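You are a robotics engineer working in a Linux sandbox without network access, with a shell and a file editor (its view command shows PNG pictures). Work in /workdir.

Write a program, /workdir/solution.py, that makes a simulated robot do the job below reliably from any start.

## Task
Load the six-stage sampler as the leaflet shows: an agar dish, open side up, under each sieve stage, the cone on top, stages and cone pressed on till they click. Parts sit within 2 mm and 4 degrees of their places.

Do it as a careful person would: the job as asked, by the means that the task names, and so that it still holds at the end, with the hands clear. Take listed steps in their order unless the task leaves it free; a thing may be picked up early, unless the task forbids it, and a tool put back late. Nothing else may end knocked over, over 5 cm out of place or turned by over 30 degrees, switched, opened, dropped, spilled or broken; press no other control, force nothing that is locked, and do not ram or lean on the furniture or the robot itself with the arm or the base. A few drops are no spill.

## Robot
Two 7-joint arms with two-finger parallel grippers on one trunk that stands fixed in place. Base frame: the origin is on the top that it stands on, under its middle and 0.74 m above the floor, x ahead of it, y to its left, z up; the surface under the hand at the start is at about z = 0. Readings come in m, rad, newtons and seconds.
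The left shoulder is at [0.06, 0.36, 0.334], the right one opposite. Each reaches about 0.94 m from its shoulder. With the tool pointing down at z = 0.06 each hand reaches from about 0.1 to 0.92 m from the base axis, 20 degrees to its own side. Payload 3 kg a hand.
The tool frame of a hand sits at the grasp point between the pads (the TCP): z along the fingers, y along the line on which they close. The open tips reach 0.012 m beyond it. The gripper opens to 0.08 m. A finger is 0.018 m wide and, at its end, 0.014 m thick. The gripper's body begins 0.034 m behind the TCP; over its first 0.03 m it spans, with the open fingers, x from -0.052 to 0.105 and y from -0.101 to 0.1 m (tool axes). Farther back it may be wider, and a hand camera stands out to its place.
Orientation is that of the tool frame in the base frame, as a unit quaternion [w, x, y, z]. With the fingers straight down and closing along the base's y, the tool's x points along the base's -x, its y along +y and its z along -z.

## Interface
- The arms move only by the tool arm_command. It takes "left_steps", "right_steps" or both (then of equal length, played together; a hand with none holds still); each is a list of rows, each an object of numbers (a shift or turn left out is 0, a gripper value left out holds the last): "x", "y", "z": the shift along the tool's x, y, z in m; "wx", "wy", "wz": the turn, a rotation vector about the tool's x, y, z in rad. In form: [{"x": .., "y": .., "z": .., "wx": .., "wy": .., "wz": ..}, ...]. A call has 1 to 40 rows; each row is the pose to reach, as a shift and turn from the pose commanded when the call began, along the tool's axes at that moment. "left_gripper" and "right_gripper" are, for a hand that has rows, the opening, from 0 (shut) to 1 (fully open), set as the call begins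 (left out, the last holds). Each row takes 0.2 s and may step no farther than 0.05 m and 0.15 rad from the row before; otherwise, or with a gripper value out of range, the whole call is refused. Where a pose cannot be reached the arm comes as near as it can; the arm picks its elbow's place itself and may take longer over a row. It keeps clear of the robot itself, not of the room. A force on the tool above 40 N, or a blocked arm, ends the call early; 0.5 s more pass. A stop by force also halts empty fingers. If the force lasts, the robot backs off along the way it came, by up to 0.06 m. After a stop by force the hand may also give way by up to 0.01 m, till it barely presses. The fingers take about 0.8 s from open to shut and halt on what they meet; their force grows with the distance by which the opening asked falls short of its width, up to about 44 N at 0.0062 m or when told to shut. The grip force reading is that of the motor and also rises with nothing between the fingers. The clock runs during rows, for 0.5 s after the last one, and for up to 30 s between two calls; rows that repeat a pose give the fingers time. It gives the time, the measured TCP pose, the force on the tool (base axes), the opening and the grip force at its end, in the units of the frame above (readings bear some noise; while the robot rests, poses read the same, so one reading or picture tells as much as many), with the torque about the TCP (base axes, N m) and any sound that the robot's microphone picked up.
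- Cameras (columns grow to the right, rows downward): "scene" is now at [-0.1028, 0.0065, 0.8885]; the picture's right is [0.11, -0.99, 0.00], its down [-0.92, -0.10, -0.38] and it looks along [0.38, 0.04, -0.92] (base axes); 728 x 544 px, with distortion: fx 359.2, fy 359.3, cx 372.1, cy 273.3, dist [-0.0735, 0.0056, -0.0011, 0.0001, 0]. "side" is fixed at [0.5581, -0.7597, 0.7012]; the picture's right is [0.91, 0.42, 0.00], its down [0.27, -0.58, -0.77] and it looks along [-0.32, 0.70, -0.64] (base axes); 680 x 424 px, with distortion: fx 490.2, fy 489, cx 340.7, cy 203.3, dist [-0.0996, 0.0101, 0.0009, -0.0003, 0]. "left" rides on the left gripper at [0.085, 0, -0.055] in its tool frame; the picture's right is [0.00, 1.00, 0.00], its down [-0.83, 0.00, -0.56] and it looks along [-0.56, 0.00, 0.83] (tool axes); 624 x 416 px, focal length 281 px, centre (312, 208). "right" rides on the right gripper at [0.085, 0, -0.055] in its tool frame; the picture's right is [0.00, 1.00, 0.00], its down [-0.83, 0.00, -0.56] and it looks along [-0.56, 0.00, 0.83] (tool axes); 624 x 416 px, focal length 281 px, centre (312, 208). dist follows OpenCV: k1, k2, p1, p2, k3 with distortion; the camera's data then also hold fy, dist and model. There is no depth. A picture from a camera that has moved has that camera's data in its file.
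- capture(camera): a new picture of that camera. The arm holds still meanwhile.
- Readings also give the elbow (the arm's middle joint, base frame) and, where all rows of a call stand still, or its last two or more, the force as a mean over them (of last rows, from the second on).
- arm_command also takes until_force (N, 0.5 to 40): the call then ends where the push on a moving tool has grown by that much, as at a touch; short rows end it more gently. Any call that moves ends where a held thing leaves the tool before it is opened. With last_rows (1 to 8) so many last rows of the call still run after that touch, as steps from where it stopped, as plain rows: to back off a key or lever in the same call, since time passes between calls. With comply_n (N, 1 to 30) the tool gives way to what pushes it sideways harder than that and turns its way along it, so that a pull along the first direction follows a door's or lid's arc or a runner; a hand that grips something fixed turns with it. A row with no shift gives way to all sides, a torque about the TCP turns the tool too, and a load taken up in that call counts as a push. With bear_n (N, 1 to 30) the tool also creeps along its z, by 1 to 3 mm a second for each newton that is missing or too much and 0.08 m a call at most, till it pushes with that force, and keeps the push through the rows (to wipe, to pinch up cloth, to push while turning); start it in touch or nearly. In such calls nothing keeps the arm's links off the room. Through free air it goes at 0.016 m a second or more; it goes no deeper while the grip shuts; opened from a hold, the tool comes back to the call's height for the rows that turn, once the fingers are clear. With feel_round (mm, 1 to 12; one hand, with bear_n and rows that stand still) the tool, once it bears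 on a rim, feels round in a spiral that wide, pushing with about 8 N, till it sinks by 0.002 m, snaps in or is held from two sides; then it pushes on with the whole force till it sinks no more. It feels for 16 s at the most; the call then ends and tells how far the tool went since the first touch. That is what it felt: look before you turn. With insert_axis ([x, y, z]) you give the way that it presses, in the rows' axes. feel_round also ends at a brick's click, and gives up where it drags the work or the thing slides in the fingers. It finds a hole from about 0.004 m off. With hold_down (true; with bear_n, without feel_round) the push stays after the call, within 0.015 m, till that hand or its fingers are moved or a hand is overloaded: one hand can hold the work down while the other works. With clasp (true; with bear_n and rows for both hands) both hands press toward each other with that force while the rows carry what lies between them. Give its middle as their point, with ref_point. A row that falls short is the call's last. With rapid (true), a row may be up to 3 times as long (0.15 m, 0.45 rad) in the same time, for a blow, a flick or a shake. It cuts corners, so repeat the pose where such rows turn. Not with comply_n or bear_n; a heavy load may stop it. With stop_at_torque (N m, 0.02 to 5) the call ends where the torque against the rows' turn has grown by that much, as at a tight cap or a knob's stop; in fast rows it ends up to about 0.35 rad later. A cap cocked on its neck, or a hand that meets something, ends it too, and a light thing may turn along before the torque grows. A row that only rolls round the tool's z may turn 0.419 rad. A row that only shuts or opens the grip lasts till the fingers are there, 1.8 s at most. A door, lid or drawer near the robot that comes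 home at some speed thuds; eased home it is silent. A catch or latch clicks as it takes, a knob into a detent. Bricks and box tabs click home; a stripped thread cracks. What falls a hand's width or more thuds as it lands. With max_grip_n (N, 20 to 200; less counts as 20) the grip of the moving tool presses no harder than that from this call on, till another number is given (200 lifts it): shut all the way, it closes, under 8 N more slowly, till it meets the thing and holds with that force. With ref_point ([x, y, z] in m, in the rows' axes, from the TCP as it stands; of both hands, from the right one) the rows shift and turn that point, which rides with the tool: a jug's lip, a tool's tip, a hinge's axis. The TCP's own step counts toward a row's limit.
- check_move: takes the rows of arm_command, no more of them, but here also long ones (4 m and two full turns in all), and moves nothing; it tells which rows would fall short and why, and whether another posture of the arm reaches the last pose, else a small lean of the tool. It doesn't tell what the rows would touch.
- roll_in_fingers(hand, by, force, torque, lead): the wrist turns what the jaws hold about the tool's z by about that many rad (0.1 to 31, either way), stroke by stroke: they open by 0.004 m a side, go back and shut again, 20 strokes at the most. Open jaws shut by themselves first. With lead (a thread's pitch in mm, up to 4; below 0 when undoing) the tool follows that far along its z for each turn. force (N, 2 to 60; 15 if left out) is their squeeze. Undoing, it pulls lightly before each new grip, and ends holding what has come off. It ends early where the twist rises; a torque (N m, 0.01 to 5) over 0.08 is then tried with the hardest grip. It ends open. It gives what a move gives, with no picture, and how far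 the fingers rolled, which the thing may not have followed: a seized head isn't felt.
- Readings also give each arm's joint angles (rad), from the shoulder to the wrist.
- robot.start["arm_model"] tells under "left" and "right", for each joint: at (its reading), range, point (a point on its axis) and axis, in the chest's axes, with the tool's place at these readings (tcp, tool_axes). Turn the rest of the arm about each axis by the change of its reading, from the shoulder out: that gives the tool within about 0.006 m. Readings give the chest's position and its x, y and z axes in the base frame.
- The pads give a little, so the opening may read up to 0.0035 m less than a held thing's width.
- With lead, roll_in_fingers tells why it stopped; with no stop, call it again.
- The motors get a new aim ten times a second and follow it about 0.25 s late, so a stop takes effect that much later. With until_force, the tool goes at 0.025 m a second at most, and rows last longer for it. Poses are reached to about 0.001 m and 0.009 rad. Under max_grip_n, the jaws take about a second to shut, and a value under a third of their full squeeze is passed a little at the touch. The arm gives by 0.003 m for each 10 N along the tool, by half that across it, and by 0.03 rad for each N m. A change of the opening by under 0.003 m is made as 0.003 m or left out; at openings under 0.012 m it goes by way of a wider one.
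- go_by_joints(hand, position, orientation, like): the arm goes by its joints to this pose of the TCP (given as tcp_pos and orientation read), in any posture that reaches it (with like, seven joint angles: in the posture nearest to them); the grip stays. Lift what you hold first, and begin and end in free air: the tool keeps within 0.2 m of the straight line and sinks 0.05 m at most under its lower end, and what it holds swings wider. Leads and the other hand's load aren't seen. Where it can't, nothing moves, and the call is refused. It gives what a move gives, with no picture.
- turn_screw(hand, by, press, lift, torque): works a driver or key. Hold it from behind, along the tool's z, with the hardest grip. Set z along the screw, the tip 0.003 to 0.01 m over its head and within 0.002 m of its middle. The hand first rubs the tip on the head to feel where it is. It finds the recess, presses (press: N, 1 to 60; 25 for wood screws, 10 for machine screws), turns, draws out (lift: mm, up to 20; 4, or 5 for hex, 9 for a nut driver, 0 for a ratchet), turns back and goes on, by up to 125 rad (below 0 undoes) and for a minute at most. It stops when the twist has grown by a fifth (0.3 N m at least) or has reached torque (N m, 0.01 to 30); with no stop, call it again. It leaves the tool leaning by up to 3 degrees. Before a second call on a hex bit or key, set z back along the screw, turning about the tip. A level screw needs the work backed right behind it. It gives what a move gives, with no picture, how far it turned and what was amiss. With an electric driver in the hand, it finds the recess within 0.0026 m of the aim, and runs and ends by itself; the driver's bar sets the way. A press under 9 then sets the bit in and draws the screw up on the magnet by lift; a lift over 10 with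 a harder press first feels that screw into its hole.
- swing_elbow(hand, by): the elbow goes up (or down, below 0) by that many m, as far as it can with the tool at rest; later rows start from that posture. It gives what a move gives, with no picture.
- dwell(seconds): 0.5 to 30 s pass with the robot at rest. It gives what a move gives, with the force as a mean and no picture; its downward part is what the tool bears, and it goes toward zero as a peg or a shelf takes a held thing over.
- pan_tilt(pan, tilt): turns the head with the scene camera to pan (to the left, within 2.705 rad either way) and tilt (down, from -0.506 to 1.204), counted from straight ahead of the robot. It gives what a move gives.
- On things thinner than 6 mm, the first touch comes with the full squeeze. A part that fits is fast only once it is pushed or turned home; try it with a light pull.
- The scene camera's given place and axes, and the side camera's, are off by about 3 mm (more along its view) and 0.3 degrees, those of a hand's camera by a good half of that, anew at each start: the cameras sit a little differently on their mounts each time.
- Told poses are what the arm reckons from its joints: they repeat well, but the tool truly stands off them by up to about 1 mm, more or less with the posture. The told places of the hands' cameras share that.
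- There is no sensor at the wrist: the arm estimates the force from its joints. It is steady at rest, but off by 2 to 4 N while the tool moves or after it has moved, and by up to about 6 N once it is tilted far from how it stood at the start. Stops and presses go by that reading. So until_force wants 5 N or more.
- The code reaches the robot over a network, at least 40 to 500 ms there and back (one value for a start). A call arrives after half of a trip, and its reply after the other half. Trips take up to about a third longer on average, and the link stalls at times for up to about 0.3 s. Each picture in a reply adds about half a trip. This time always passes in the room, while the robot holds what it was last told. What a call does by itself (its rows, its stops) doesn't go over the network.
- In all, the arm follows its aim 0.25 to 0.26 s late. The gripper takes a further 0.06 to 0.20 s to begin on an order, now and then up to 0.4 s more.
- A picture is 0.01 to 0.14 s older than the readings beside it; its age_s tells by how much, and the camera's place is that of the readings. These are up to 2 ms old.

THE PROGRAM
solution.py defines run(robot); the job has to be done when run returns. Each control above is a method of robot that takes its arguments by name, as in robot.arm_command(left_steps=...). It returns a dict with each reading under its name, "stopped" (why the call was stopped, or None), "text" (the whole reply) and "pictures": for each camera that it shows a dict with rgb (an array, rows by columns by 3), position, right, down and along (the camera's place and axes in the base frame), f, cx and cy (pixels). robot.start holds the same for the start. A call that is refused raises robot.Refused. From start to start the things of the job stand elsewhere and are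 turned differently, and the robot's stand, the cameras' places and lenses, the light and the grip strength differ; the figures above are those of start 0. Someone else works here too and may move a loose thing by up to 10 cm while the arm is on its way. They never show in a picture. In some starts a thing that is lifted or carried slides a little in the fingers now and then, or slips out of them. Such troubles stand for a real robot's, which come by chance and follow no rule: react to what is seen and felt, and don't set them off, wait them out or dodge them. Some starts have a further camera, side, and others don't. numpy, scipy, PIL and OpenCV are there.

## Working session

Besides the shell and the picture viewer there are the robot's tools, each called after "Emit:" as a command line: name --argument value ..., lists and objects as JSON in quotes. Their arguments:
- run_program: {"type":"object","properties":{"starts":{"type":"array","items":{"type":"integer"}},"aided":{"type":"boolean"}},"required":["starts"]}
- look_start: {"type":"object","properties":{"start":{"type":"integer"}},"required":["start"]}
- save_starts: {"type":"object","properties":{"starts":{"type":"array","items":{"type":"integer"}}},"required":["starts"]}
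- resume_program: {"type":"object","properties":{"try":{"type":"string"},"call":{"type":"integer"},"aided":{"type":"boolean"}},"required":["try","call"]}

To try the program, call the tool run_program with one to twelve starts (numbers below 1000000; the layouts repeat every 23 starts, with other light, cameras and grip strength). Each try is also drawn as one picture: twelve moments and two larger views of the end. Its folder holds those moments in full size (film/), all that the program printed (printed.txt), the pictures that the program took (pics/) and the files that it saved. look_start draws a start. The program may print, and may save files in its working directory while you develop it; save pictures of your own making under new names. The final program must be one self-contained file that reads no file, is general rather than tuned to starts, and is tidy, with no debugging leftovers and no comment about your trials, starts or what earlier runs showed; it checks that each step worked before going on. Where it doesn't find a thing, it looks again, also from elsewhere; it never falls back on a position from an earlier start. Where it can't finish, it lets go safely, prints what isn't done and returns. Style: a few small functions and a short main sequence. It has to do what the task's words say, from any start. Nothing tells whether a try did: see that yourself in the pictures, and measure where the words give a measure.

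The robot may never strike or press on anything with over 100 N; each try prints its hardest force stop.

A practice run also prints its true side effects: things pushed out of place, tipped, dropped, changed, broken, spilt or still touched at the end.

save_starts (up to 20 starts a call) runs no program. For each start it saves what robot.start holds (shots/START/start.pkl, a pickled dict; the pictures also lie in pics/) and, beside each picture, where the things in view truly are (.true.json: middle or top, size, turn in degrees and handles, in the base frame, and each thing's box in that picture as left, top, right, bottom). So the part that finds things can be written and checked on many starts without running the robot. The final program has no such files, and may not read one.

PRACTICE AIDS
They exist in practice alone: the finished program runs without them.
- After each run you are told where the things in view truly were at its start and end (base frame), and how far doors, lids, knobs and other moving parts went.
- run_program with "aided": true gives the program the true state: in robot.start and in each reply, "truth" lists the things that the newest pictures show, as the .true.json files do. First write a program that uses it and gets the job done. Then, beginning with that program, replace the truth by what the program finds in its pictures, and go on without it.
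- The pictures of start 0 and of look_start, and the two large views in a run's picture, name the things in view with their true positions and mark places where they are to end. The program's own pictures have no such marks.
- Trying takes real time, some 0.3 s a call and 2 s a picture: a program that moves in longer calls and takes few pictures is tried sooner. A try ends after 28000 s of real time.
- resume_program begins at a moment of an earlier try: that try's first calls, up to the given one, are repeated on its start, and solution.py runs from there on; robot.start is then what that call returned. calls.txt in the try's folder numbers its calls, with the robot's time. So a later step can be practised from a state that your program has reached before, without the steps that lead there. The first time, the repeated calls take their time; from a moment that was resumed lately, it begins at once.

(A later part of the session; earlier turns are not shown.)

Emit:
run_program --starts '[23,24,25,26,27,28,29,30,31,32,33,34]' --aided true

```text
start 23: the program ran to its end; ended at 10 s after 8 calls; force stops 0; side effects: none; picture: runs/007_start23/film.png
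truly, at the start (base frame, m): small agar dish middle [0.448, -0.236, 0.007], turned 49.0 degrees; small agar dish middle [0.304, -0.223, 0.011], turned 42.0 degrees; small agar dish middle [0.353, -0.066, 0.007], turned 83.0 degrees; small agar dish middle [0.282, -0.089, 0.007], turned 124.0 degrees; small agar dish middle [0.419, -0.134, 0.007], turned 15.0 degrees; small agar dish middle [0.166, -0.45, 0.007], turned -10.0 degrees; sieve stage middle [0.387, 0.302, 0.015], turned -7.0 degrees; sieve stage middle [0.192, 0.393, 0.015], turned -44.0 degrees; sieve stage middle [0.292, 0.393, 0.015], turned -162.0 degrees; sieve stage middle [0.192, 0.147, 0.015], turned -74.0 degrees; sieve stage middle [0.007, 0.207, 0.015], turned 27.0 degrees; sieve stage middle [0.361, 0.169, 0.015], turned -158.0 degrees; inlet cone middle [0.351, 0.065, 0.026], turned -91.0 degrees; leaflet middle [0.584, 0.122, 0.133], turned -88.0 degrees; dish tray middle [0.312, -0.252, 0.005], turned -86.0 degrees
truly, at the end (base frame, m): small agar dish middle [0.448, -0.236, 0.007], turned 49.0 degrees; small agar dish middle [0.304, -0.223, 0.011], turned 42.0 degrees; small agar dish middle [0.353, -0.066, 0.007], turned 83.0 degrees; small agar dish middle [0.282, -0.089, 0.007], turned 124.0 degrees; small agar dish middle [0.419, -0.134, 0.007], turned 15.0 degrees; small agar dish middle [0.166, -0.45, 0.007], turned -10.0 degrees; sieve stage middle [0.387, 0.302, 0.015], turned -7.0 degrees; sieve stage middle [0.192, 0.393, 0.015], turned -44.0 degrees; sieve stage middle [0.292, 0.393, 0.015], turned -162.0 degrees; sieve stage middle [0.192, 0.147, 0.015], turned -74.0 degrees; sieve stage middle [0.007, 0.207, 0.015], turned 27.0 degrees; sieve stage middle [0.361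, 0.169, 0.015], turned -158.0 degrees; inlet cone middle [0.351, 0.065, 0.026], turned -91.0 degrees; dish tray middle [0.312, -0.252, 0.005], turned -86.0 degrees

start 24: the program ran to its end; ended at 9 s after 8 calls; force stops 0; side effects: none; picture: runs/007_start24/film.png
truly, at the start (base frame, m): small agar dish middle [0.359, -0.075, 0.007], turned -112.0 degrees; small agar dish middle [0.429, -0.252, 0.007], turned 160.0 degrees; small agar dish middle [0.534, -0.135, 0.007], turned -92.0 degrees; small agar dish middle [0.322, -0.277, 0.011], turned 78.0 degrees; small agar dish middle [0.278, -0.163, 0.011], turned -140.0 degrees; small agar dish middle [0.107, -0.164, 0.007], turned -3.0 degrees; sieve stage middle [0.435, 0.358, 0.015], turned -111.0 degrees; sieve stage middle [0.14, 0.113, 0.015], turned 175.0 degrees; sieve stage middle [0.209, 0.45, 0.015], turned 158.0 degrees; sieve stage middle [0.265, 0.188, 0.015], turned -152.0 degrees; sieve stage middle [0.359, 0.043, 0.015], turned 118.0 degrees; sieve stage middle [0.302, 0.333, 0.015], turned -179.0 degrees; inlet cone middle [0.392, 0.222, 0.026], turned -9.0 degrees; leaflet middle [0.597, 0.178, 0.133], turned -91.0 degrees
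truly, at the end (base frame, m): small agar dish middle [0.359, -0.075, 0.007], turned -112.0 degrees; small agar dish middle [0.429, -0.252, 0.007], turned 160.0 degrees; small agar dish middle [0.534, -0.135, 0.007], turned -92.0 degrees; small agar dish middle [0.322, -0.277, 0.011], turned 78.0 degrees; small agar dish middle [0.278, -0.163, 0.011], turned -140.0 degrees; small agar dish middle [0.107, -0.164, 0.007], turned -3.0 degrees; sieve stage middle [0.435, 0.358, 0.015], turned -111.0 degrees; sieve stage middle [0.14, 0.113, 0.015], turned 175.0 degrees; sieve stage middle [0.209, 0.45, 0.015], turned 158.0 degrees; sieve stage middle [0.265, 0.188, 0.015], turned -152.0 degrees; sieve stage middle [0.359, 0.043, 0.015], turned 118.0 degrees; sieve stage middle [0.302, 0.333, 0.015], turned -179.0 degrees; inlet cone middle [0.392, 0.222, 0.026], turned -9.0 degrees

start 25: the program ran to its end; ended at 11 s after 8 calls; force stops 0; side effects: none; picture: runs/007_start25/film.png
truly, at the start (base frame, m): small agar dish middle [0.101, 0.149, 0.007], turned 157.0 degrees; small agar dish middle [0.386, -0.173, 0.011], turned -48.0 degrees; small agar dish middle [0.308, -0.028, 0.011], turned 156.0 degrees; small agar dish middle [0.316, 0.288, 0.007], turned 159.0 degrees; small agar dish middle [0.424, 0.199, 0.007], turned 163.0 degrees; small agar dish middle [0.125, 0.073, 0.007], turned -37.0 degrees; sieve stage middle [0.259, 0.453, 0.015], turned 29.0 degrees; sieve stage middle [0.128, 0.249, 0.015], turned 98.0 degrees; sieve stage middle [0.222, 0.574, 0.015], turned 114.0 degrees; sieve stage middle [0.376, 0.442, 0.015], turned 131.0 degrees; sieve stage middle [0.34, 0.576, 0.015], turned -73.0 degrees; sieve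 stage middle [0.213, 0.363, 0.015], turned -96.0 degrees; inlet cone middle [0.428, 0.314, 0.026], turned -96.0 degrees; leaflet middle [0.588, 0.346, 0.133], turned -82.0 degrees
truly, at the end (base frame, m): small agar dish middle [0.101, 0.149, 0.007], turned 157.0 degrees; small agar dish middle [0.386, -0.173, 0.011], turned -48.0 degrees; small agar dish middle [0.308, -0.028, 0.011], turned 156.0 degrees; small agar dish middle [0.316, 0.288, 0.007], turned 159.0 degrees; small agar dish middle [0.424, 0.199, 0.007], turned 163.0 degrees; small agar dish middle [0.125, 0.073, 0.007], turned -37.0 degrees; sieve stage middle [0.259, 0.453, 0.015], turned 29.0 degrees; sieve stage middle [0.128, 0.249, 0.015], turned 98.0 degrees; sieve stage middle [0.222, 0.574, 0.015], turned 114.0 degrees; sieve stage middle [0.376, 0.442, 0.015], turned 131.0 degrees; sieve stage middle [0.34, 0.576, 0.015], turned -73.0 degrees; sieve stage middle [0.213, 0.363, 0.015], turned -96.0 degrees; inlet cone middle [0.428, 0.314, 0.026], turned -96.0 degrees; leaflet middle [0.588, 0.346, 0.133], turned -82.0 degrees

start 26: the program ran to its end; ended at 9 s after 8 calls; force stops 0; side effects: none; picture: runs/007_start26/film.png
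truly, at the start (base frame, m): small agar dish middle [0.328, -0.077, 0.007], turned -72.0 degrees; small agar dish middle [0.513, -0.245, 0.007], turned 5.0 degrees; small agar dish middle [0.186, -0.107, 0.007], turned -125.0 degrees; small agar dish middle [0.399, -0.262, 0.011], turned 174.0 degrees; small agar dish middle [0.482, -0.136, 0.007], turned 109.0 degrees; small agar dish middle [0.325, -0.315, 0.011], turned 22.0 degrees; sieve stage middle [0.399, 0.361, 0.015], turned 116.0 degrees; sieve stage middle [0.216, 0.141, 0.015], turned -165.0 degrees; sieve stage middle [0.207, 0.287, 0.015], turned 161.0 degrees; sieve stage middle [0.426, 0.224, 0.015], turned 146.0 degrees; sieve stage middle [0.432, 0.082, 0.015], turned 170.0 degrees; sieve stage middle [0.303, 0.227, 0.015], turned -67.0 degrees; inlet cone middle [0.512, 0.045, 0.026], turned 107.0 degrees; leaflet middle [0.672, 0.071, 0.133], turned -92.0 degrees; dish tray middle [0.359, -0.255, 0.005], turned -93.0 degrees
truly, at the end (base frame, m): small agar dish middle [0.328, -0.077, 0.007], turned -72.0 degrees; small agar dish middle [0.513, -0.245, 0.007], turned 5.0 degrees; small agar dish middle [0.186, -0.107, 0.007], turned -125.0 degrees; small agar dish middle [0.399, -0.262, 0.011], turned 174.0 degrees; small agar dish middle [0.482, -0.136, 0.007], turned 109.0 degrees; small agar dish middle [0.325, -0.315, 0.011], turned 22.0 degrees; sieve stage middle [0.399, 0.361, 0.015], turned 116.0 degrees; sieve stage middle [0.216, 0.141, 0.015], turned -165.0 degrees; sieve stage middle [0.207, 0.287, 0.015], turned 161.0 degrees; sieve stage middle [0.426, 0.224, 0.015], turned 146.0 degrees; sieve stage middle [0.432, 0.082, 0.015], turned 170.0 degrees; sieve stage middle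 [0.303, 0.227, 0.015], turned -67.0 degrees; inlet cone middle [0.512, 0.045, 0.026], turned 107.0 degrees; dish tray middle [0.359, -0.255, 0.005], turned -93.0 degrees

start 27: the program ran to its end; ended at 11 s after 8 calls; force stops 0; side effects: none; picture: runs/007_start27/film.png
truly, at the start (base frame, m): small agar dish middle [0.344, 0.149, 0.007], turned -119.0 degrees; small agar dish middle [0.391, -0.258, 0.011], turned 69.0 degrees; small agar dish middle [0.122, -0.227, 0.007], turned 107.0 degrees; small agar dish middle [0.414, 0.081, 0.007], turned -11.0 degrees; small agar dish middle [0.472, -0.256, 0.011], turned -83.0 degrees; small agar dish middle [0.371, -0.075, 0.007], turned 157.0 degrees; sieve stage middle [0.447, 0.43, 0.015], turned -78.0 degrees; sieve stage middle [0.202, 0.047, 0.015], turned -59.0 degrees; sieve stage middle [0.197, 0.282, 0.015], turned -34.0 degrees; sieve stage middle [0.322, 0.423, 0.015], turned -55.0 degrees; sieve stage middle [0.315, 0.237, 0.015], turned -24.0 degrees; sieve stage middle [0.261, 0.137, 0.015], turned -76.0 degrees; inlet cone middle [0.41, 0.272, 0.026], turned -91.0 degrees; leaflet middle [0.638, 0.245, 0.133], turned -88.0 degrees; dish tray middle [0.404, -0.272, 0.005], turned -103.0 degrees
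truly, at the end (base frame, m): small agar dish middle [0.344, 0.149, 0.007], turned -119.0 degrees; small agar dish middle [0.391, -0.258, 0.011], turned 69.0 degrees; small agar dish middle [0.122, -0.227, 0.007], turned 107.0 degrees; small agar dish middle [0.414, 0.081, 0.007], turned -11.0 degrees; small agar dish middle [0.472, -0.256, 0.011], turned -83.0 degrees; small agar dish middle [0.371, -0.075, 0.007], turned 157.0 degrees; sieve stage middle [0.447, 0.43, 0.015], turned -78.0 degrees; sieve stage middle [0.202, 0.047, 0.015], turned -59.0 degrees; sieve stage middle [0.197, 0.282, 0.015], turned -34.0 degrees; sieve stage middle [0.322, 0.423, 0.015], turned -55.0 degrees; sieve stage middle [0.315, 0.237, 0.015], turned -24.0 degrees; sieve stage middle [0.261, 0.137, 0.015], turned -76.0 degrees; inlet cone middle [0.41, 0.272, 0.026], turned -91.0 degrees; dish tray middle [0.404, -0.272, 0.005], turned -103.0 degrees

start 28: the program ran to its end; ended at 13 s after 8 calls; force stops 0; side effects: none; picture: runs/007_start28/film.png
truly, at the start (base frame, m): small agar dish middle [0.278, 0.319, 0.007], turned -110.0 degrees; small agar dish middle [0.383, -0.008, 0.011], turned 177.0 degrees; small agar dish middle [0.189, 0.07, 0.007], turned 49.0 degrees; small agar dish middle [0.515, 0.044, 0.007], turned -38.0 degrees; small agar dish middle [0.621, -0.028, 0.007], turned 123.0 degrees; small agar dish middle [0.505, -0.033, 0.007], turned -176.0 degrees; sieve stage middle [0.44, 0.406, 0.015], turned -22.0 degrees; sieve stage middle [0.416, 0.09, 0.015], turned 1.0 degrees; sieve stage middle [0.474, 0.569, 0.015], turned 126.0 degrees; sieve stage middle [0.245, 0.619, 0.015], turned 18.0 degrees; sieve stage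 middle [0.338, 0.509, 0.015], turned -154.0 degrees; sieve stage middle [0.257, 0.405, 0.015], turned -155.0 degrees; inlet cone middle [0.497, 0.287, 0.026], turned -109.0 degrees; leaflet middle [0.669, 0.293, 0.133], turned -92.0 degrees; dish tray middle [0.35, -0.111, 0.005], turned -98.0 degrees
truly, at the end (base frame, m): small agar dish middle [0.278, 0.319, 0.007], turned -110.0 degrees; small agar dish middle [0.383, -0.008, 0.011], turned 177.0 degrees; small agar dish middle [0.189, 0.07, 0.007], turned 49.0 degrees; small agar dish middle [0.515, 0.044, 0.007], turned -38.0 degrees; small agar dish middle [0.621, -0.028, 0.007], turned 123.0 degrees; small agar dish middle [0.505, -0.033, 0.007], turned -176.0 degrees; sieve stage middle [0.44, 0.406, 0.015], turned -22.0 degrees; sieve stage middle [0.416, 0.09, 0.015], turned 1.0 degrees; sieve stage middle [0.474, 0.569, 0.015], turned 126.0 degrees; sieve stage middle [0.245, 0.619, 0.015], turned 18.0 degrees; sieve stage middle [0.338, 0.509, 0.015], turned -154.0 degrees; sieve stage middle [0.257, 0.405, 0.015], turned -155.0 degrees; inlet cone middle [0.497, 0.287, 0.026], turned -109.0 degrees

start 29: the program ran to its end; ended at 10 s after 8 calls; force stops 0; side effects: none; picture: runs/007_start29/film.png
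truly, at the start (base frame, m): small agar dish middle [0.371, 0.016, 0.007], turned 132.0 degrees; small agar dish middle [0.335, -0.22, 0.011], turned -86.0 degrees; small agar dish middle [0.242, -0.131, 0.011], turned -89.0 degrees; small agar dish middle [0.431, -0.152, 0.007], turned 173.0 degrees; small agar dish middle [0.157, 0.012, 0.007], turned -35.0 degrees; small agar dish middle [0.445, -0.263, 0.007], turned -147.0 degrees; sieve stage middle [0.249, 0.525, 0.015], turned 109.0 degrees; sieve stage middle [0.157, 0.261, 0.015], turned 127.0 degrees; sieve stage middle [0.467, 0.408, 0.015], turned 0.0 degrees; sieve stage middle [0.279, 0.244, 0.015], turned -97.0 degrees; sieve stage middle [0.357, 0.519, 0.015], turned 149.0 degrees; sieve stage middle [0.172, 0.156, 0.015], turned 4.0 degrees; inlet cone middle [0.474, 0.177, 0.026], turned 28.0 degrees; leaflet middle [0.65, 0.236, 0.133], turned -92.0 degrees; dish tray middle [0.288, -0.187, 0.005], turned -91.0 degrees
truly, at the end (base frame, m): small agar dish middle [0.371, 0.016, 0.007], turned 132.0 degrees; small agar dish middle [0.335, -0.22, 0.011], turned -86.0 degrees; small agar dish middle [0.242, -0.131, 0.011], turned -89.0 degrees; small agar dish middle [0.431, -0.152, 0.007], turned 173.0 degrees; small agar dish middle [0.157, 0.012, 0.007], turned -35.0 degrees; small agar dish middle [0.445, -0.263, 0.007], turned -147.0 degrees; sieve stage middle [0.249, 0.525, 0.015], turned 109.0 degrees; sieve stage middle [0.157, 0.261, 0.015], turned 127.0 degrees; sieve stage middle [0.467, 0.408, 0.015], turned 0.0 degrees; sieve stage middle [0.279, 0.244, 0.015], turned -97.0 degrees; sieve stage middle [0.357, 0.519, 0.015], turned 149.0 degrees; sieve stage middle [0.172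, 0.156, 0.015], turned 4.0 degrees; inlet cone middle [0.474, 0.177, 0.026], turned 28.0 degrees

start 30: the program ran to its end; ended at 11 s after 8 calls; force stops 0; side effects: none; picture: runs/007_start30/film.png
truly, at the start (base frame, m): small agar dish middle [0.142, -0.128, 0.007], turned 158.0 degrees; small agar dish middle [0.248, -0.058, 0.007], turned -27.0 degrees; small agar dish middle [0.153, -0.217, 0.007], turned 155.0 degrees; small agar dish middle [0.304, -0.149, 0.011], turned 81.0 degrees; small agar dish middle [0.316, -0.253, 0.011], turned -10.0 degrees; small agar dish middle [0.416, -0.285, 0.011], turned -89.0 degrees; sieve stage middle [0.483, 0.506, 0.015], turned -157.0 degrees; sieve stage middle [0.457, 0.414, 0.015], turned 94.0 degrees; sieve stage middle [0.376, 0.188, 0.015], turned -108.0 degrees; sieve stage middle [0.543, 0.395, 0.015], turned 41.0 degrees; sieve stage middle [0.467, 0.222, 0.015], turned -109.0 degrees; sieve stage middle [0.532, 0.302, 0.015], turned -169.0 degrees; inlet cone middle [0.442, 0.078, 0.026], turned -134.0 degrees; leaflet middle [0.7, 0.207, 0.133], turned -100.0 degrees; dish tray middle [0.368, -0.175, 0.005], turned -101.0 degrees
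truly, at the end (base frame, m): small agar dish middle [0.142, -0.128, 0.007], turned 158.0 degrees; small agar dish middle [0.248, -0.058, 0.007], turned -27.0 degrees; small agar dish middle [0.153, -0.217, 0.007], turned 155.0 degrees; small agar dish middle [0.304, -0.149, 0.011], turned 81.0 degrees; small agar dish middle [0.316, -0.253, 0.011], turned -10.0 degrees; small agar dish middle [0.416, -0.285, 0.011], turned -89.0 degrees; sieve stage middle [0.483, 0.506, 0.015], turned -157.0 degrees; sieve stage middle [0.457, 0.414, 0.015], turned 94.0 degrees; sieve stage middle [0.376, 0.188, 0.015], turned -108.0 degrees; sieve stage middle [0.543, 0.395, 0.015], turned 41.0 degrees; sieve stage middle [0.467, 0.222, 0.015], turned -109.0 degrees; sieve stage middle [0.532, 0.302, 0.015], turned -169.0 degrees; inlet cone middle [0.442, 0.078, 0.026], turned -134.0 degrees

start 31: the program ran to its end; ended at 9 s after 8 calls; force stops 0; side effects: none; picture: runs/007_start31/film.png
truly, at the start (base frame, m): small agar dish middle [0.286, -0.17, 0.011], turned 144.0 degrees; small agar dish middle [0.246, -0.019, 0.007], turned -2.0 degrees; small agar dish middle [0.41, -0.048, 0.007], turned -38.0 degrees; small agar dish middle [0.498, 0.045, 0.007], turned -3.0 degrees; small agar dish middle [0.33, -0.404, 0.007], turned 173.0 degrees; small agar dish middle [0.479, -0.186, 0.007], turned -119.0 degrees; sieve stage middle [0.259, 0.353, 0.015], turned -8.0 degrees; sieve stage middle [0.516, 0.27, 0.015], turned -139.0 degrees; sieve stage middle [0.355, 0.389, 0.015], turned -105.0 degrees; sieve stage middle [0.328, 0.257, 0.015], turned 119.0 degrees; sieve stage middle [0.491, 0.115, 0.015], turned -96.0 degrees; sieve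 stage middle [0.394, 0.132, 0.015], turned 15.0 degrees; inlet cone middle [0.465, 0.367, 0.026], turned 24.0 degrees; leaflet middle [0.664, 0.119, 0.133], turned -99.0 degrees; dish tray middle [0.337, -0.209, 0.005], turned -96.0 degrees
truly, at the end (base frame, m): small agar dish middle [0.286, -0.17, 0.011], turned 144.0 degrees; small agar dish middle [0.246, -0.019, 0.007], turned -2.0 degrees; small agar dish middle [0.41, -0.048, 0.007], turned -38.0 degrees; small agar dish middle [0.498, 0.045, 0.007], turned -3.0 degrees; small agar dish middle [0.33, -0.404, 0.007], turned 173.0 degrees; small agar dish middle [0.479, -0.186, 0.007], turned -119.0 degrees; sieve stage middle [0.259, 0.353, 0.015], turned -8.0 degrees; sieve stage middle [0.516, 0.27, 0.015], turned -139.0 degrees; sieve stage middle [0.355, 0.389, 0.015], turned -105.0 degrees; sieve stage middle [0.328, 0.257, 0.015], turned 119.0 degrees; sieve stage middle [0.491, 0.115, 0.015], turned -96.0 degrees; sieve stage middle [0.394, 0.132, 0.015], turned 15.0 degrees; inlet cone middle [0.465, 0.367, 0.026], turned 24.0 degrees; dish tray middle [0.337, -0.209, 0.005], turned -96.0 degrees

start 32: the program ran to its end; ended at 12 s after 8 calls; force stops 0; side effects: none; picture: runs/007_start32/film.png
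truly, at the start (base frame, m): small agar dish middle [0.271, -0.418, 0.007], turned -174.0 degrees; small agar dish middle [0.478, 0.092, 0.007], turned -148.0 degrees; small agar dish middle [0.467, -0.063, 0.007], turned -164.0 degrees; small agar dish middle [0.189, -0.169, 0.007], turned 139.0 degrees; small agar dish middle [0.293, -0.212, 0.011], turned -18.0 degrees; small agar dish middle [0.148, -0.27, 0.007], turned 164.0 degrees; sieve stage middle [0.428, 0.314, 0.015], turned 172.0 degrees; sieve stage middle [0.328, 0.346, 0.015], turned 67.0 degrees; sieve stage middle [0.506, 0.414, 0.015], turned -88.0 degrees; sieve stage middle [0.215, 0.308, 0.015], turned -175.0 degrees; sieve stage middle [0.397, 0.233, 0.015], turned -86.0 degrees; sieve stage middle [0.367, 0.094, 0.015], turned 128.0 degrees; inlet cone middle [0.166, 0.206, 0.026], turned 93.0 degrees; leaflet middle [0.633, 0.143, 0.133], turned -90.0 degrees; dish tray middle [0.333, -0.204, 0.005], turned -91.0 degrees
truly, at the end (base frame, m): small agar dish middle [0.271, -0.418, 0.007], turned -174.0 degrees; small agar dish middle [0.478, 0.092, 0.007], turned -148.0 degrees; small agar dish middle [0.467, -0.063, 0.007], turned -164.0 degrees; small agar dish middle [0.189, -0.169, 0.007], turned 139.0 degrees; small agar dish middle [0.293, -0.212, 0.011], turned -18.0 degrees; small agar dish middle [0.148, -0.27, 0.007], turned 164.0 degrees; sieve stage middle [0.428, 0.314, 0.015], turned 172.0 degrees; sieve stage middle [0.328, 0.346, 0.015], turned 67.0 degrees; sieve stage middle [0.506, 0.414, 0.015], turned -88.0 degrees; sieve stage middle [0.215, 0.308, 0.015], turned -175.0 degrees; sieve stage middle [0.397, 0.233, 0.015], turned -86.0 degrees; sieve stage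 middle [0.367, 0.094, 0.015], turned 128.0 degrees; inlet cone middle [0.166, 0.206, 0.026], turned 93.0 degrees; dish tray middle [0.333, -0.204, 0.005], turned -91.0 degrees

start 33: the program ran to its end; ended at 10 s after 8 calls; force stops 0; side effects: none; picture: runs/007_start33/film.png
truly, at the start (base frame, m): small agar dish middle [0.257, -0.121, 0.011], turned 12.0 degrees; small agar dish middle [0.439, 0.177, 0.007], turned 25.0 degrees; small agar dish middle [0.361, -0.345, 0.007], turned 3.0 degrees; small agar dish middle [0.243, -0.201, 0.011], turned -45.0 degrees; small agar dish middle [0.44, -0.18, 0.007], turned -31.0 degrees; small agar dish middle [0.458, -0.096, 0.007], turned 81.0 degrees; sieve stage middle [0.39, 0.307, 0.015], turned -172.0 degrees; sieve stage middle [0.174, 0.234, 0.015], turned -52.0 degrees; sieve stage middle [0.44, 0.566, 0.015], turned -173.0 degrees; sieve stage middle [0.1, 0.553, 0.015], turned -121.0 degrees; sieve stage middle [0.451, 0.427, 0.015], turned -159.0 degrees; sieve stage middle [0.319, 0.417, 0.015], turned -88.0 degrees; inlet cone middle [0.355, 0.075, 0.026], turned -148.0 degrees; leaflet middle [0.603, 0.324, 0.133], turned -92.0 degrees; dish tray middle [0.312, -0.131, 0.005], turned -91.0 degrees
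truly, at the end (base frame, m): small agar dish middle [0.257, -0.121, 0.011], turned 12.0 degrees; small agar dish middle [0.439, 0.177, 0.007], turned 25.0 degrees; small agar dish middle [0.361, -0.345, 0.007], turned 3.0 degrees; small agar dish middle [0.243, -0.201, 0.011], turned -45.0 degrees; small agar dish middle [0.44, -0.18, 0.007], turned -31.0 degrees; small agar dish middle [0.458, -0.096, 0.007], turned 81.0 degrees; sieve stage middle [0.39, 0.307, 0.015], turned -172.0 degrees; sieve stage middle [0.174, 0.234, 0.015], turned -52.0 degrees; sieve stage middle [0.44, 0.566, 0.015], turned -173.0 degrees; sieve stage middle [0.1, 0.553, 0.015], turned -121.0 degrees; sieve stage middle [0.451, 0.427, 0.015], turned -159.0 degrees; sieve stage middle [0.319, 0.417, 0.015], turned -88.0 degrees; inlet cone middle [0.355, 0.075, 0.026], turned -148.0 degrees; leaflet middle [0.603, 0.324, 0.133], turned -92.0 degrees

start 34: the program ran to its end; ended at 12 s after 8 calls; force stops 0; side effects: none; picture: runs/007_start34/film.png
truly, at the start (base frame, m): small agar dish middle [0.403, 0.012, 0.007], turned -148.0 degrees; small agar dish middle [0.117, 0.001, 0.007], turned 45.0 degrees; small agar dish middle [0.499, -0.185, 0.007], turned -73.0 degrees; small agar dish middle [0.331, -0.14, 0.011], turned -86.0 degrees; small agar dish middle [0.379, -0.243, 0.011], turned -91.0 degrees; small agar dish middle [0.417, -0.366, 0.007], turned 159.0 degrees; sieve stage middle [0.468, 0.308, 0.015], turned 91.0 degrees; sieve stage middle [0.37, 0.176, 0.015], turned -63.0 degrees; sieve stage middle [0.379, 0.288, 0.015], turned -85.0 degrees; sieve stage middle [0.47, 0.183, 0.015], turned -170.0 degrees; sieve stage middle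 [0.201, 0.219, 0.015], turned -122.0 degrees; sieve stage middle [0.183, 0.1, 0.015], turned -116.0 degrees; inlet cone middle [0.234, 0.341, 0.026], turned -164.0 degrees; leaflet middle [0.649, 0.168, 0.133], turned -86.0 degrees; dish tray middle [0.361, -0.18, 0.005], turned -93.0 degrees
truly, at the end (base frame, m): small agar dish middle [0.403, 0.012, 0.007], turned -148.0 degrees; small agar dish middle [0.117, 0.001, 0.007], turned 45.0 degrees; small agar dish middle [0.499, -0.185, 0.007], turned -73.0 degrees; small agar dish middle [0.331, -0.14, 0.011], turned -86.0 degrees; small agar dish middle [0.379, -0.243, 0.011], turned -91.0 degrees; small agar dish middle [0.417, -0.366, 0.007], turned 159.0 degrees; sieve stage middle [0.468, 0.308, 0.015], turned 91.0 degrees; sieve stage middle [0.37, 0.176, 0.015], turned -63.0 degrees; sieve stage middle [0.379, 0.288, 0.015], turned -85.0 degrees; sieve stage middle [0.47, 0.183, 0.015], turned -170.0 degrees; sieve stage middle [0.201, 0.219, 0.015], turned -122.0 degrees; sieve stage middle [0.183, 0.1, 0.015], turned -116.0 degrees; inlet cone middle [0.234, 0.341, 0.026], turned -164.0 degrees
```

```bash
ls /workdir/runs
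```

```text
003_start3
004_start3
005_start0
006_start7
007_start23
007_start24
007_start25
007_start26
007_start27
007_start28
007_start29
007_start30
007_start31
007_start32
007_start33
007_start34
```

```bash
cd /workdir && ls && cat solution.py && cat geo.py head.py mont.py && cat kin.py
```

```text
cmp1.py
cmp2.py
cmp3.py
cmp4.py
fit1.py
geo.py
head.py
kin.py
mont.py
ov1.py
ov2.py
pics
runs
shots
solution.py
start0
v
import numpy as np, pickle
from scipy.spatial.transform import Rotation as Rot, Slerp
def down(yaw, pitch=0.0):
    return Rot.from_euler('z', yaw) * Rot.from_euler('y', np.pi + pitch)
class Arm:
    def __init__(s, robot, name):
        s.r, s.n = robot, name; s.take(robot.start); s.sync()
    def take(s, rep): s.rep = rep
    def sync(s):
        s.p = np.array(s.rep[s.n + '_tcp_pos']); q = s.rep[s.n + '_orientation']; s.R = Rot.from_quat([*q[1:], q[0]])
    def go(s, p, R=None, step=0.04, grip=None, **kw):
        R = s.R if R is None else R; p = np.array(p, float)
        d = s.R.inv().apply(p - s.p); w = (s.R.inv() * R).as_rotvec()
        n = int(max(1, np.ceil(np.linalg.norm(d) / step), np.ceil(np.linalg.norm(w) / 0.13)))
        rows = [dict(zip(('x', 'y', 'z', 'wx', 'wy', 'wz'), map(float, np.r_[d, w] * k / n))) for k in range(1, n + 1)]
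        rows.append(rows[-1])
        a = {s.n + '_steps': rows}
        if grip is not None: a[s.n + '_gripper'] = grip
        rep = s.r.arm_command(**a, **kw); s.take(rep)
        s.p, s.R = p, R
        return rep
def run(robot):
    L, Rr = Arm(robot, 'left'), Arm(robot, 'right')
    pics = []
    def shot(c):
        rep = robot.capture(camera=c); pics.append((c, rep['pictures'][c], rep.get('truth')))
    L.go([L.p[0] - 0.03, L.p[1], 0.45]); Rr.go([Rr.p[0] - 0.03, Rr.p[1], 0.45])
    L.go([0.39, 0.46, 0.44], down(0, 0.6)); Rr.go([0.40, -0.28, 0.44], down(0, 0.6))
    robot.pan_tilt(pan=0.15, tilt=1.15)
    shot('left'); shot('right'); shot('scene')
    pickle.dump((pics, Rr.rep['left_joint angles'], Rr.rep['right_joint angles']), open('survey.pkl', 'wb'))
    if abs(robot.start['head pan, tilt'][0] - 0.536) < 0.03:
        for pan in (1.4, -1.2):
            robot.pan_tilt(pan=pan, tilt=0.6); shot('scene')
import numpy as np, cv2
from scipy.spatial.transform import Rotation as Rot
def K(p): return np.array([[p['f'],0,p['cx']],[0,p.get('fy',p['f']),p['cy']],[0,0,1.]])
def axes(p): return np.array([p['right'],p['down'],p['along']],float)
def project(p,X):
    X=np.asarray(X,float); c=(X-np.array(p['position']))@axes(p).T
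    x,y=c[...,0]/c[...,2],c[...,1]/c[...,2]
    if 'dist' in p:
        k1,k2,p1,p2,k3=p['dist']; r=x*x+y*y; g=1+r*(k1+r*(k2+r*k3))
        x,y=x*g+2*p1*x*y+p2*(r+2*x*x),y*g+p1*(r+2*y*y)+2*p2*x*y
    return np.stack([p['cx']+p['f']*x,p['cy']+p.get('fy',p['f'])*y],-1)
def onplane(p,uv,z):
    uv=np.asarray(uv,float).reshape(-1,1,2)
    n=cv2.undistortPoints(uv,K(p),np.array(p.get('dist',[0]*5),float)).reshape(-1,2)
    d=np.c_[n,np.ones(len(n))]@axes(p); o=np.array(p['position'])
    return o+d*((z-o[2])/d[:,2])[:,None]
def topview(p,x0,x1,y0,y1,z,res):
    xs=np.arange(x1,x0,-res); ys=np.arange(y1,y0,-res)
    X,Y=np.meshgrid(xs,ys,indexing='ij')
    uv=project(p,np.stack([X,Y,np.full_like(X,z)],-1)).astype(np.float32)
    return cv2.remap(p['rgb'],uv[...,0],uv[...,1],cv2.INTER_CUBIC)
import numpy as np, pickle
from scipy.spatial.transform import Rotation as Rot, Slerp
def down(yaw, pitch=0.0):
    return Rot.from_euler('z', yaw) * Rot.from_euler('y', np.pi + pitch)
class Arm:
    def __init__(s, robot, name):
        s.r, s.n = robot, name; s.take(robot.start); s.sync()
    def take(s, rep): s.rep = rep
    def sync(s):
        s.p = np.array(s.rep[s.n + '_tcp_pos']); q = s.rep[s.n + '_orientation']; s.R = Rot.from_quat([*q[1:], q[0]])
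    def go(s, p, R=None, step=0.04, grip=None, **kw):
        R = s.R if R is None else R; p = np.array(p, float)
        d = s.R.inv().apply(p - s.p); w = (s.R.inv() * R).as_rotvec()
        n = int(max(1, np.ceil(np.linalg.norm(d) / step), np.ceil(np.linalg.norm(w) / 0.13)))
        rows = [dict(zip(('x', 'y', 'z', 'wx', 'wy', 'wz'), map(float, np.r_[d, w] * k / n))) for k in range(1, n + 1)]
        rows.append(rows[-1])
        a = {s.n + '_steps': rows}
        if grip is not None: a[s.n + '_gripper'] = grip
        rep = s.r.arm_command(**a, **kw); s.take(rep)
        s.p, s.R = p, R
        print(s.n, np.round(p, 4), rep['stopped'], np.round(np.array(rep[s.n + '_tcp_pos']) - p, 4), 'F', rep[s.n + '_wrist_force'], 'T', rep[s.n + '_torque'], rep[s.n + '_opening'], rep[s.n + '_grip_force'], {k: v for k, v in rep.items() if k not in s.r.start and 'allow' not in k})
        return rep
import sys, cv2, numpy as np, pickle
def mont(ims, cols, scale=1.0):
    h=max(i.shape[0] for i in ims); w=max(i.shape[1] for i in ims)
    rows=(len(ims)+cols-1)//cols
    M=np.zeros((rows*h,cols*w,3),np.uint8)
    for k,i in enumerate(ims):
        M[(k//cols)*h:(k//cols)*h+i.shape[0],(k%cols)*w:(k%cols)*w+i.shape[1]]=i
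    if scale!=1: M=cv2.resize(M,None,fx=scale,fy=scale,interpolation=cv2.INTER_CUBIC if scale>1 else cv2.INTER_AREA)
    return M
def load(s): return pickle.load(open(f'/workdir/shots/{s}/start.pkl','rb'))
import numpy as np
UP = np.array([0., 0., 1.])
SIDE = {"left": 1, "right": -1}
UPPER, FORE, CRANK, WRIST, TOOL = 0.316, 0.384, 0.0825, 0.088, 0.207
LIMITS = np.array([[-2.862, 2.862], [-1.727, 1.727], [-2.862, 2.862], [0.105, 3.036], [-2.862, 2.862], [-0.575, 3.124], [-3.647, 2.076]])
def shoulder(hand): return np.array([0.06, 0.36 * SIDE[hand], 0.334])
def signs(hand): return np.array([-SIDE[hand], 1] * 3 + [-SIDE[hand]])
def unit(v): return v / (np.linalg.norm(v, axis=-1, keepdims=True) + 1e-12)
def dot(a, b): return np.sum(a * b, -1, keepdims=True)
def spin(v, axis, angle): return v * np.cos(angle) + np.cross(axis, v) * np.sin(angle)
def chain(hand, q):
    q = np.atleast_2d(q) * signs(hand)
    a = [np.tile([0., 1., 0.], (len(q), 1)), np.tile(UP, (len(q), 1))]
    for i in range(7):
        a.append(spin(a[-2], a[-1], q[:, i:i + 1]))
    elbow = shoulder(hand) + UPPER * a[3] + CRANK * np.cross(a[4], a[3])
    wrist = elbow - CRANK * np.cross(a[4], a[5]) + FORE * a[5]
    tcp = wrist + WRIST * np.cross(a[7], a[6]) + TOOL * a[7]
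    return a, elbow, wrist, tcp, np.stack([np.cross(a[8], a[7]), a[8], a[7]], -1)
def postures(hand, tcp, R, n=72):
    psi = np.tile(np.linspace(0, 2 * np.pi, n, endpoint=False), 4)[:, None]
    bend, flip = np.repeat([[1, 1], [1, -1], [-1, 1], [-1, -1]], n, 0).T[:, :, None]
    x, y, z = R.T
    out = np.cos(psi) * x + np.sin(psi) * y
    span = tcp - TOOL * z - WRIST * out - shoulder(hand)
    length, upper, fore = np.sqrt(dot(span, span)), np.hypot(UPPER, CRANK), np.hypot(FORE, CRANK)
    with np.errstate(invalid="ignore"):
        opening = np.arccos((fore**2 + length**2 - upper**2) / (2 * fore * length)) + np.arctan2(CRANK, FORE)
        angle = np.arctan2(dot(span, z), dot(span, out)) + bend * np.arccos(length * np.cos(opening) / np.hypot(dot(span, z), dot(span, out)))
    a5 = np.cos(angle) * out + np.sin(angle) * z
    a4 = unit(np.cross(span, a5))
    a3 = spin(unit(span - FORE * a5 + CRANK * np.cross(a4, a5)), a4, -np.arctan2(CRANK, UPPER))
    a = [np.array([0., 1., 0.]), UP, flip * unit(np.cross(UP, a3)), a3, a4, a5, np.cross(out, z), z, y]
    q = np.hstack([np.arctan2(dot(np.cross(a[i], a[i + 2]), a[i + 1]), dot(a[i], a[i + 2])) for i in range(7)]) * signs(hand)
    q[:, 6] -= 2 * np.pi * (q[:, 6] > LIMITS[6, 1])
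    return q[np.all((q > LIMITS[:, 0] + 0.02) & (q < LIMITS[:, 1] - 0.02), 1)]
def balls(hand, q):
    a, E, W, T, R = chain(hand, q)
    S = shoulder(hand) + 0 * E; s = -SIDE[hand]; x, y, z = R[..., 0], R[..., 1], R[..., 2]
    G = {}
    G['sh'] = [(S + k * a[2], .062) for k in (-.065, 0, .065)] + [(S - .07 * UP - s * .03 * a[2], .06)]
    G['up'] = [(S + k * a[3] + s * j * a[2], .058) for k, j in ((.07, .035), (.14, 0), (.2, 0), (.25, 0))]
    G['el'] = [(E + k * a[4], .06) for k in (-.05, .05)]
    G['fo'] = [(W - k * a[5], .057) for k in (.31, .26, .21)] + [(W - k * a[5] + s * j * a[6], .045) for k, j in ((.15, .06), (.1, .08), (.05, .085))]
    G['wr'] = [(W + s * j * a[6], .053) for j in (.07, .0)] + [(T - k * z, .047) for k in (.245, .19, .14)]
    G['ha'] = [(T - .068 * z + j * y, .036) for j in (-.07, -.035, 0, .035, .07)] + [(T - .06 * z + .088 * x, .022), (T - .075 * z + .055 * x, .015), (T - .055 * z - .035 * x, .027)] + [(T + j * y - k * z, .014) for j in (-.045, .045) for k in (0, .02)]
    return {k: (np.stack([c for c, r in v], 1), np.array([r for c, r in v])) for k, v in G.items()}
def fixed():
    B = []
    for s in (1, -1):
        B += [([.06, .36 * s, h], r) for h, r in ((.02, .075), (.08, .068), (.14, .058), (.2, .058))] + [([-.015, .36 * s, .03], .08), ([.04, .36 * s, .0], .09)]
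    B += [([0, 0, .02], .05)] + [([k, 0, .09], .032) for k in (-.09, -.045, 0, .025, .05)] + [([-.2 * h, 0, .1 + h], .028) for h in np.arange(.04, .8, .04)]
    return np.array([c for c, r in B]), np.array([r for c, r in B])
```

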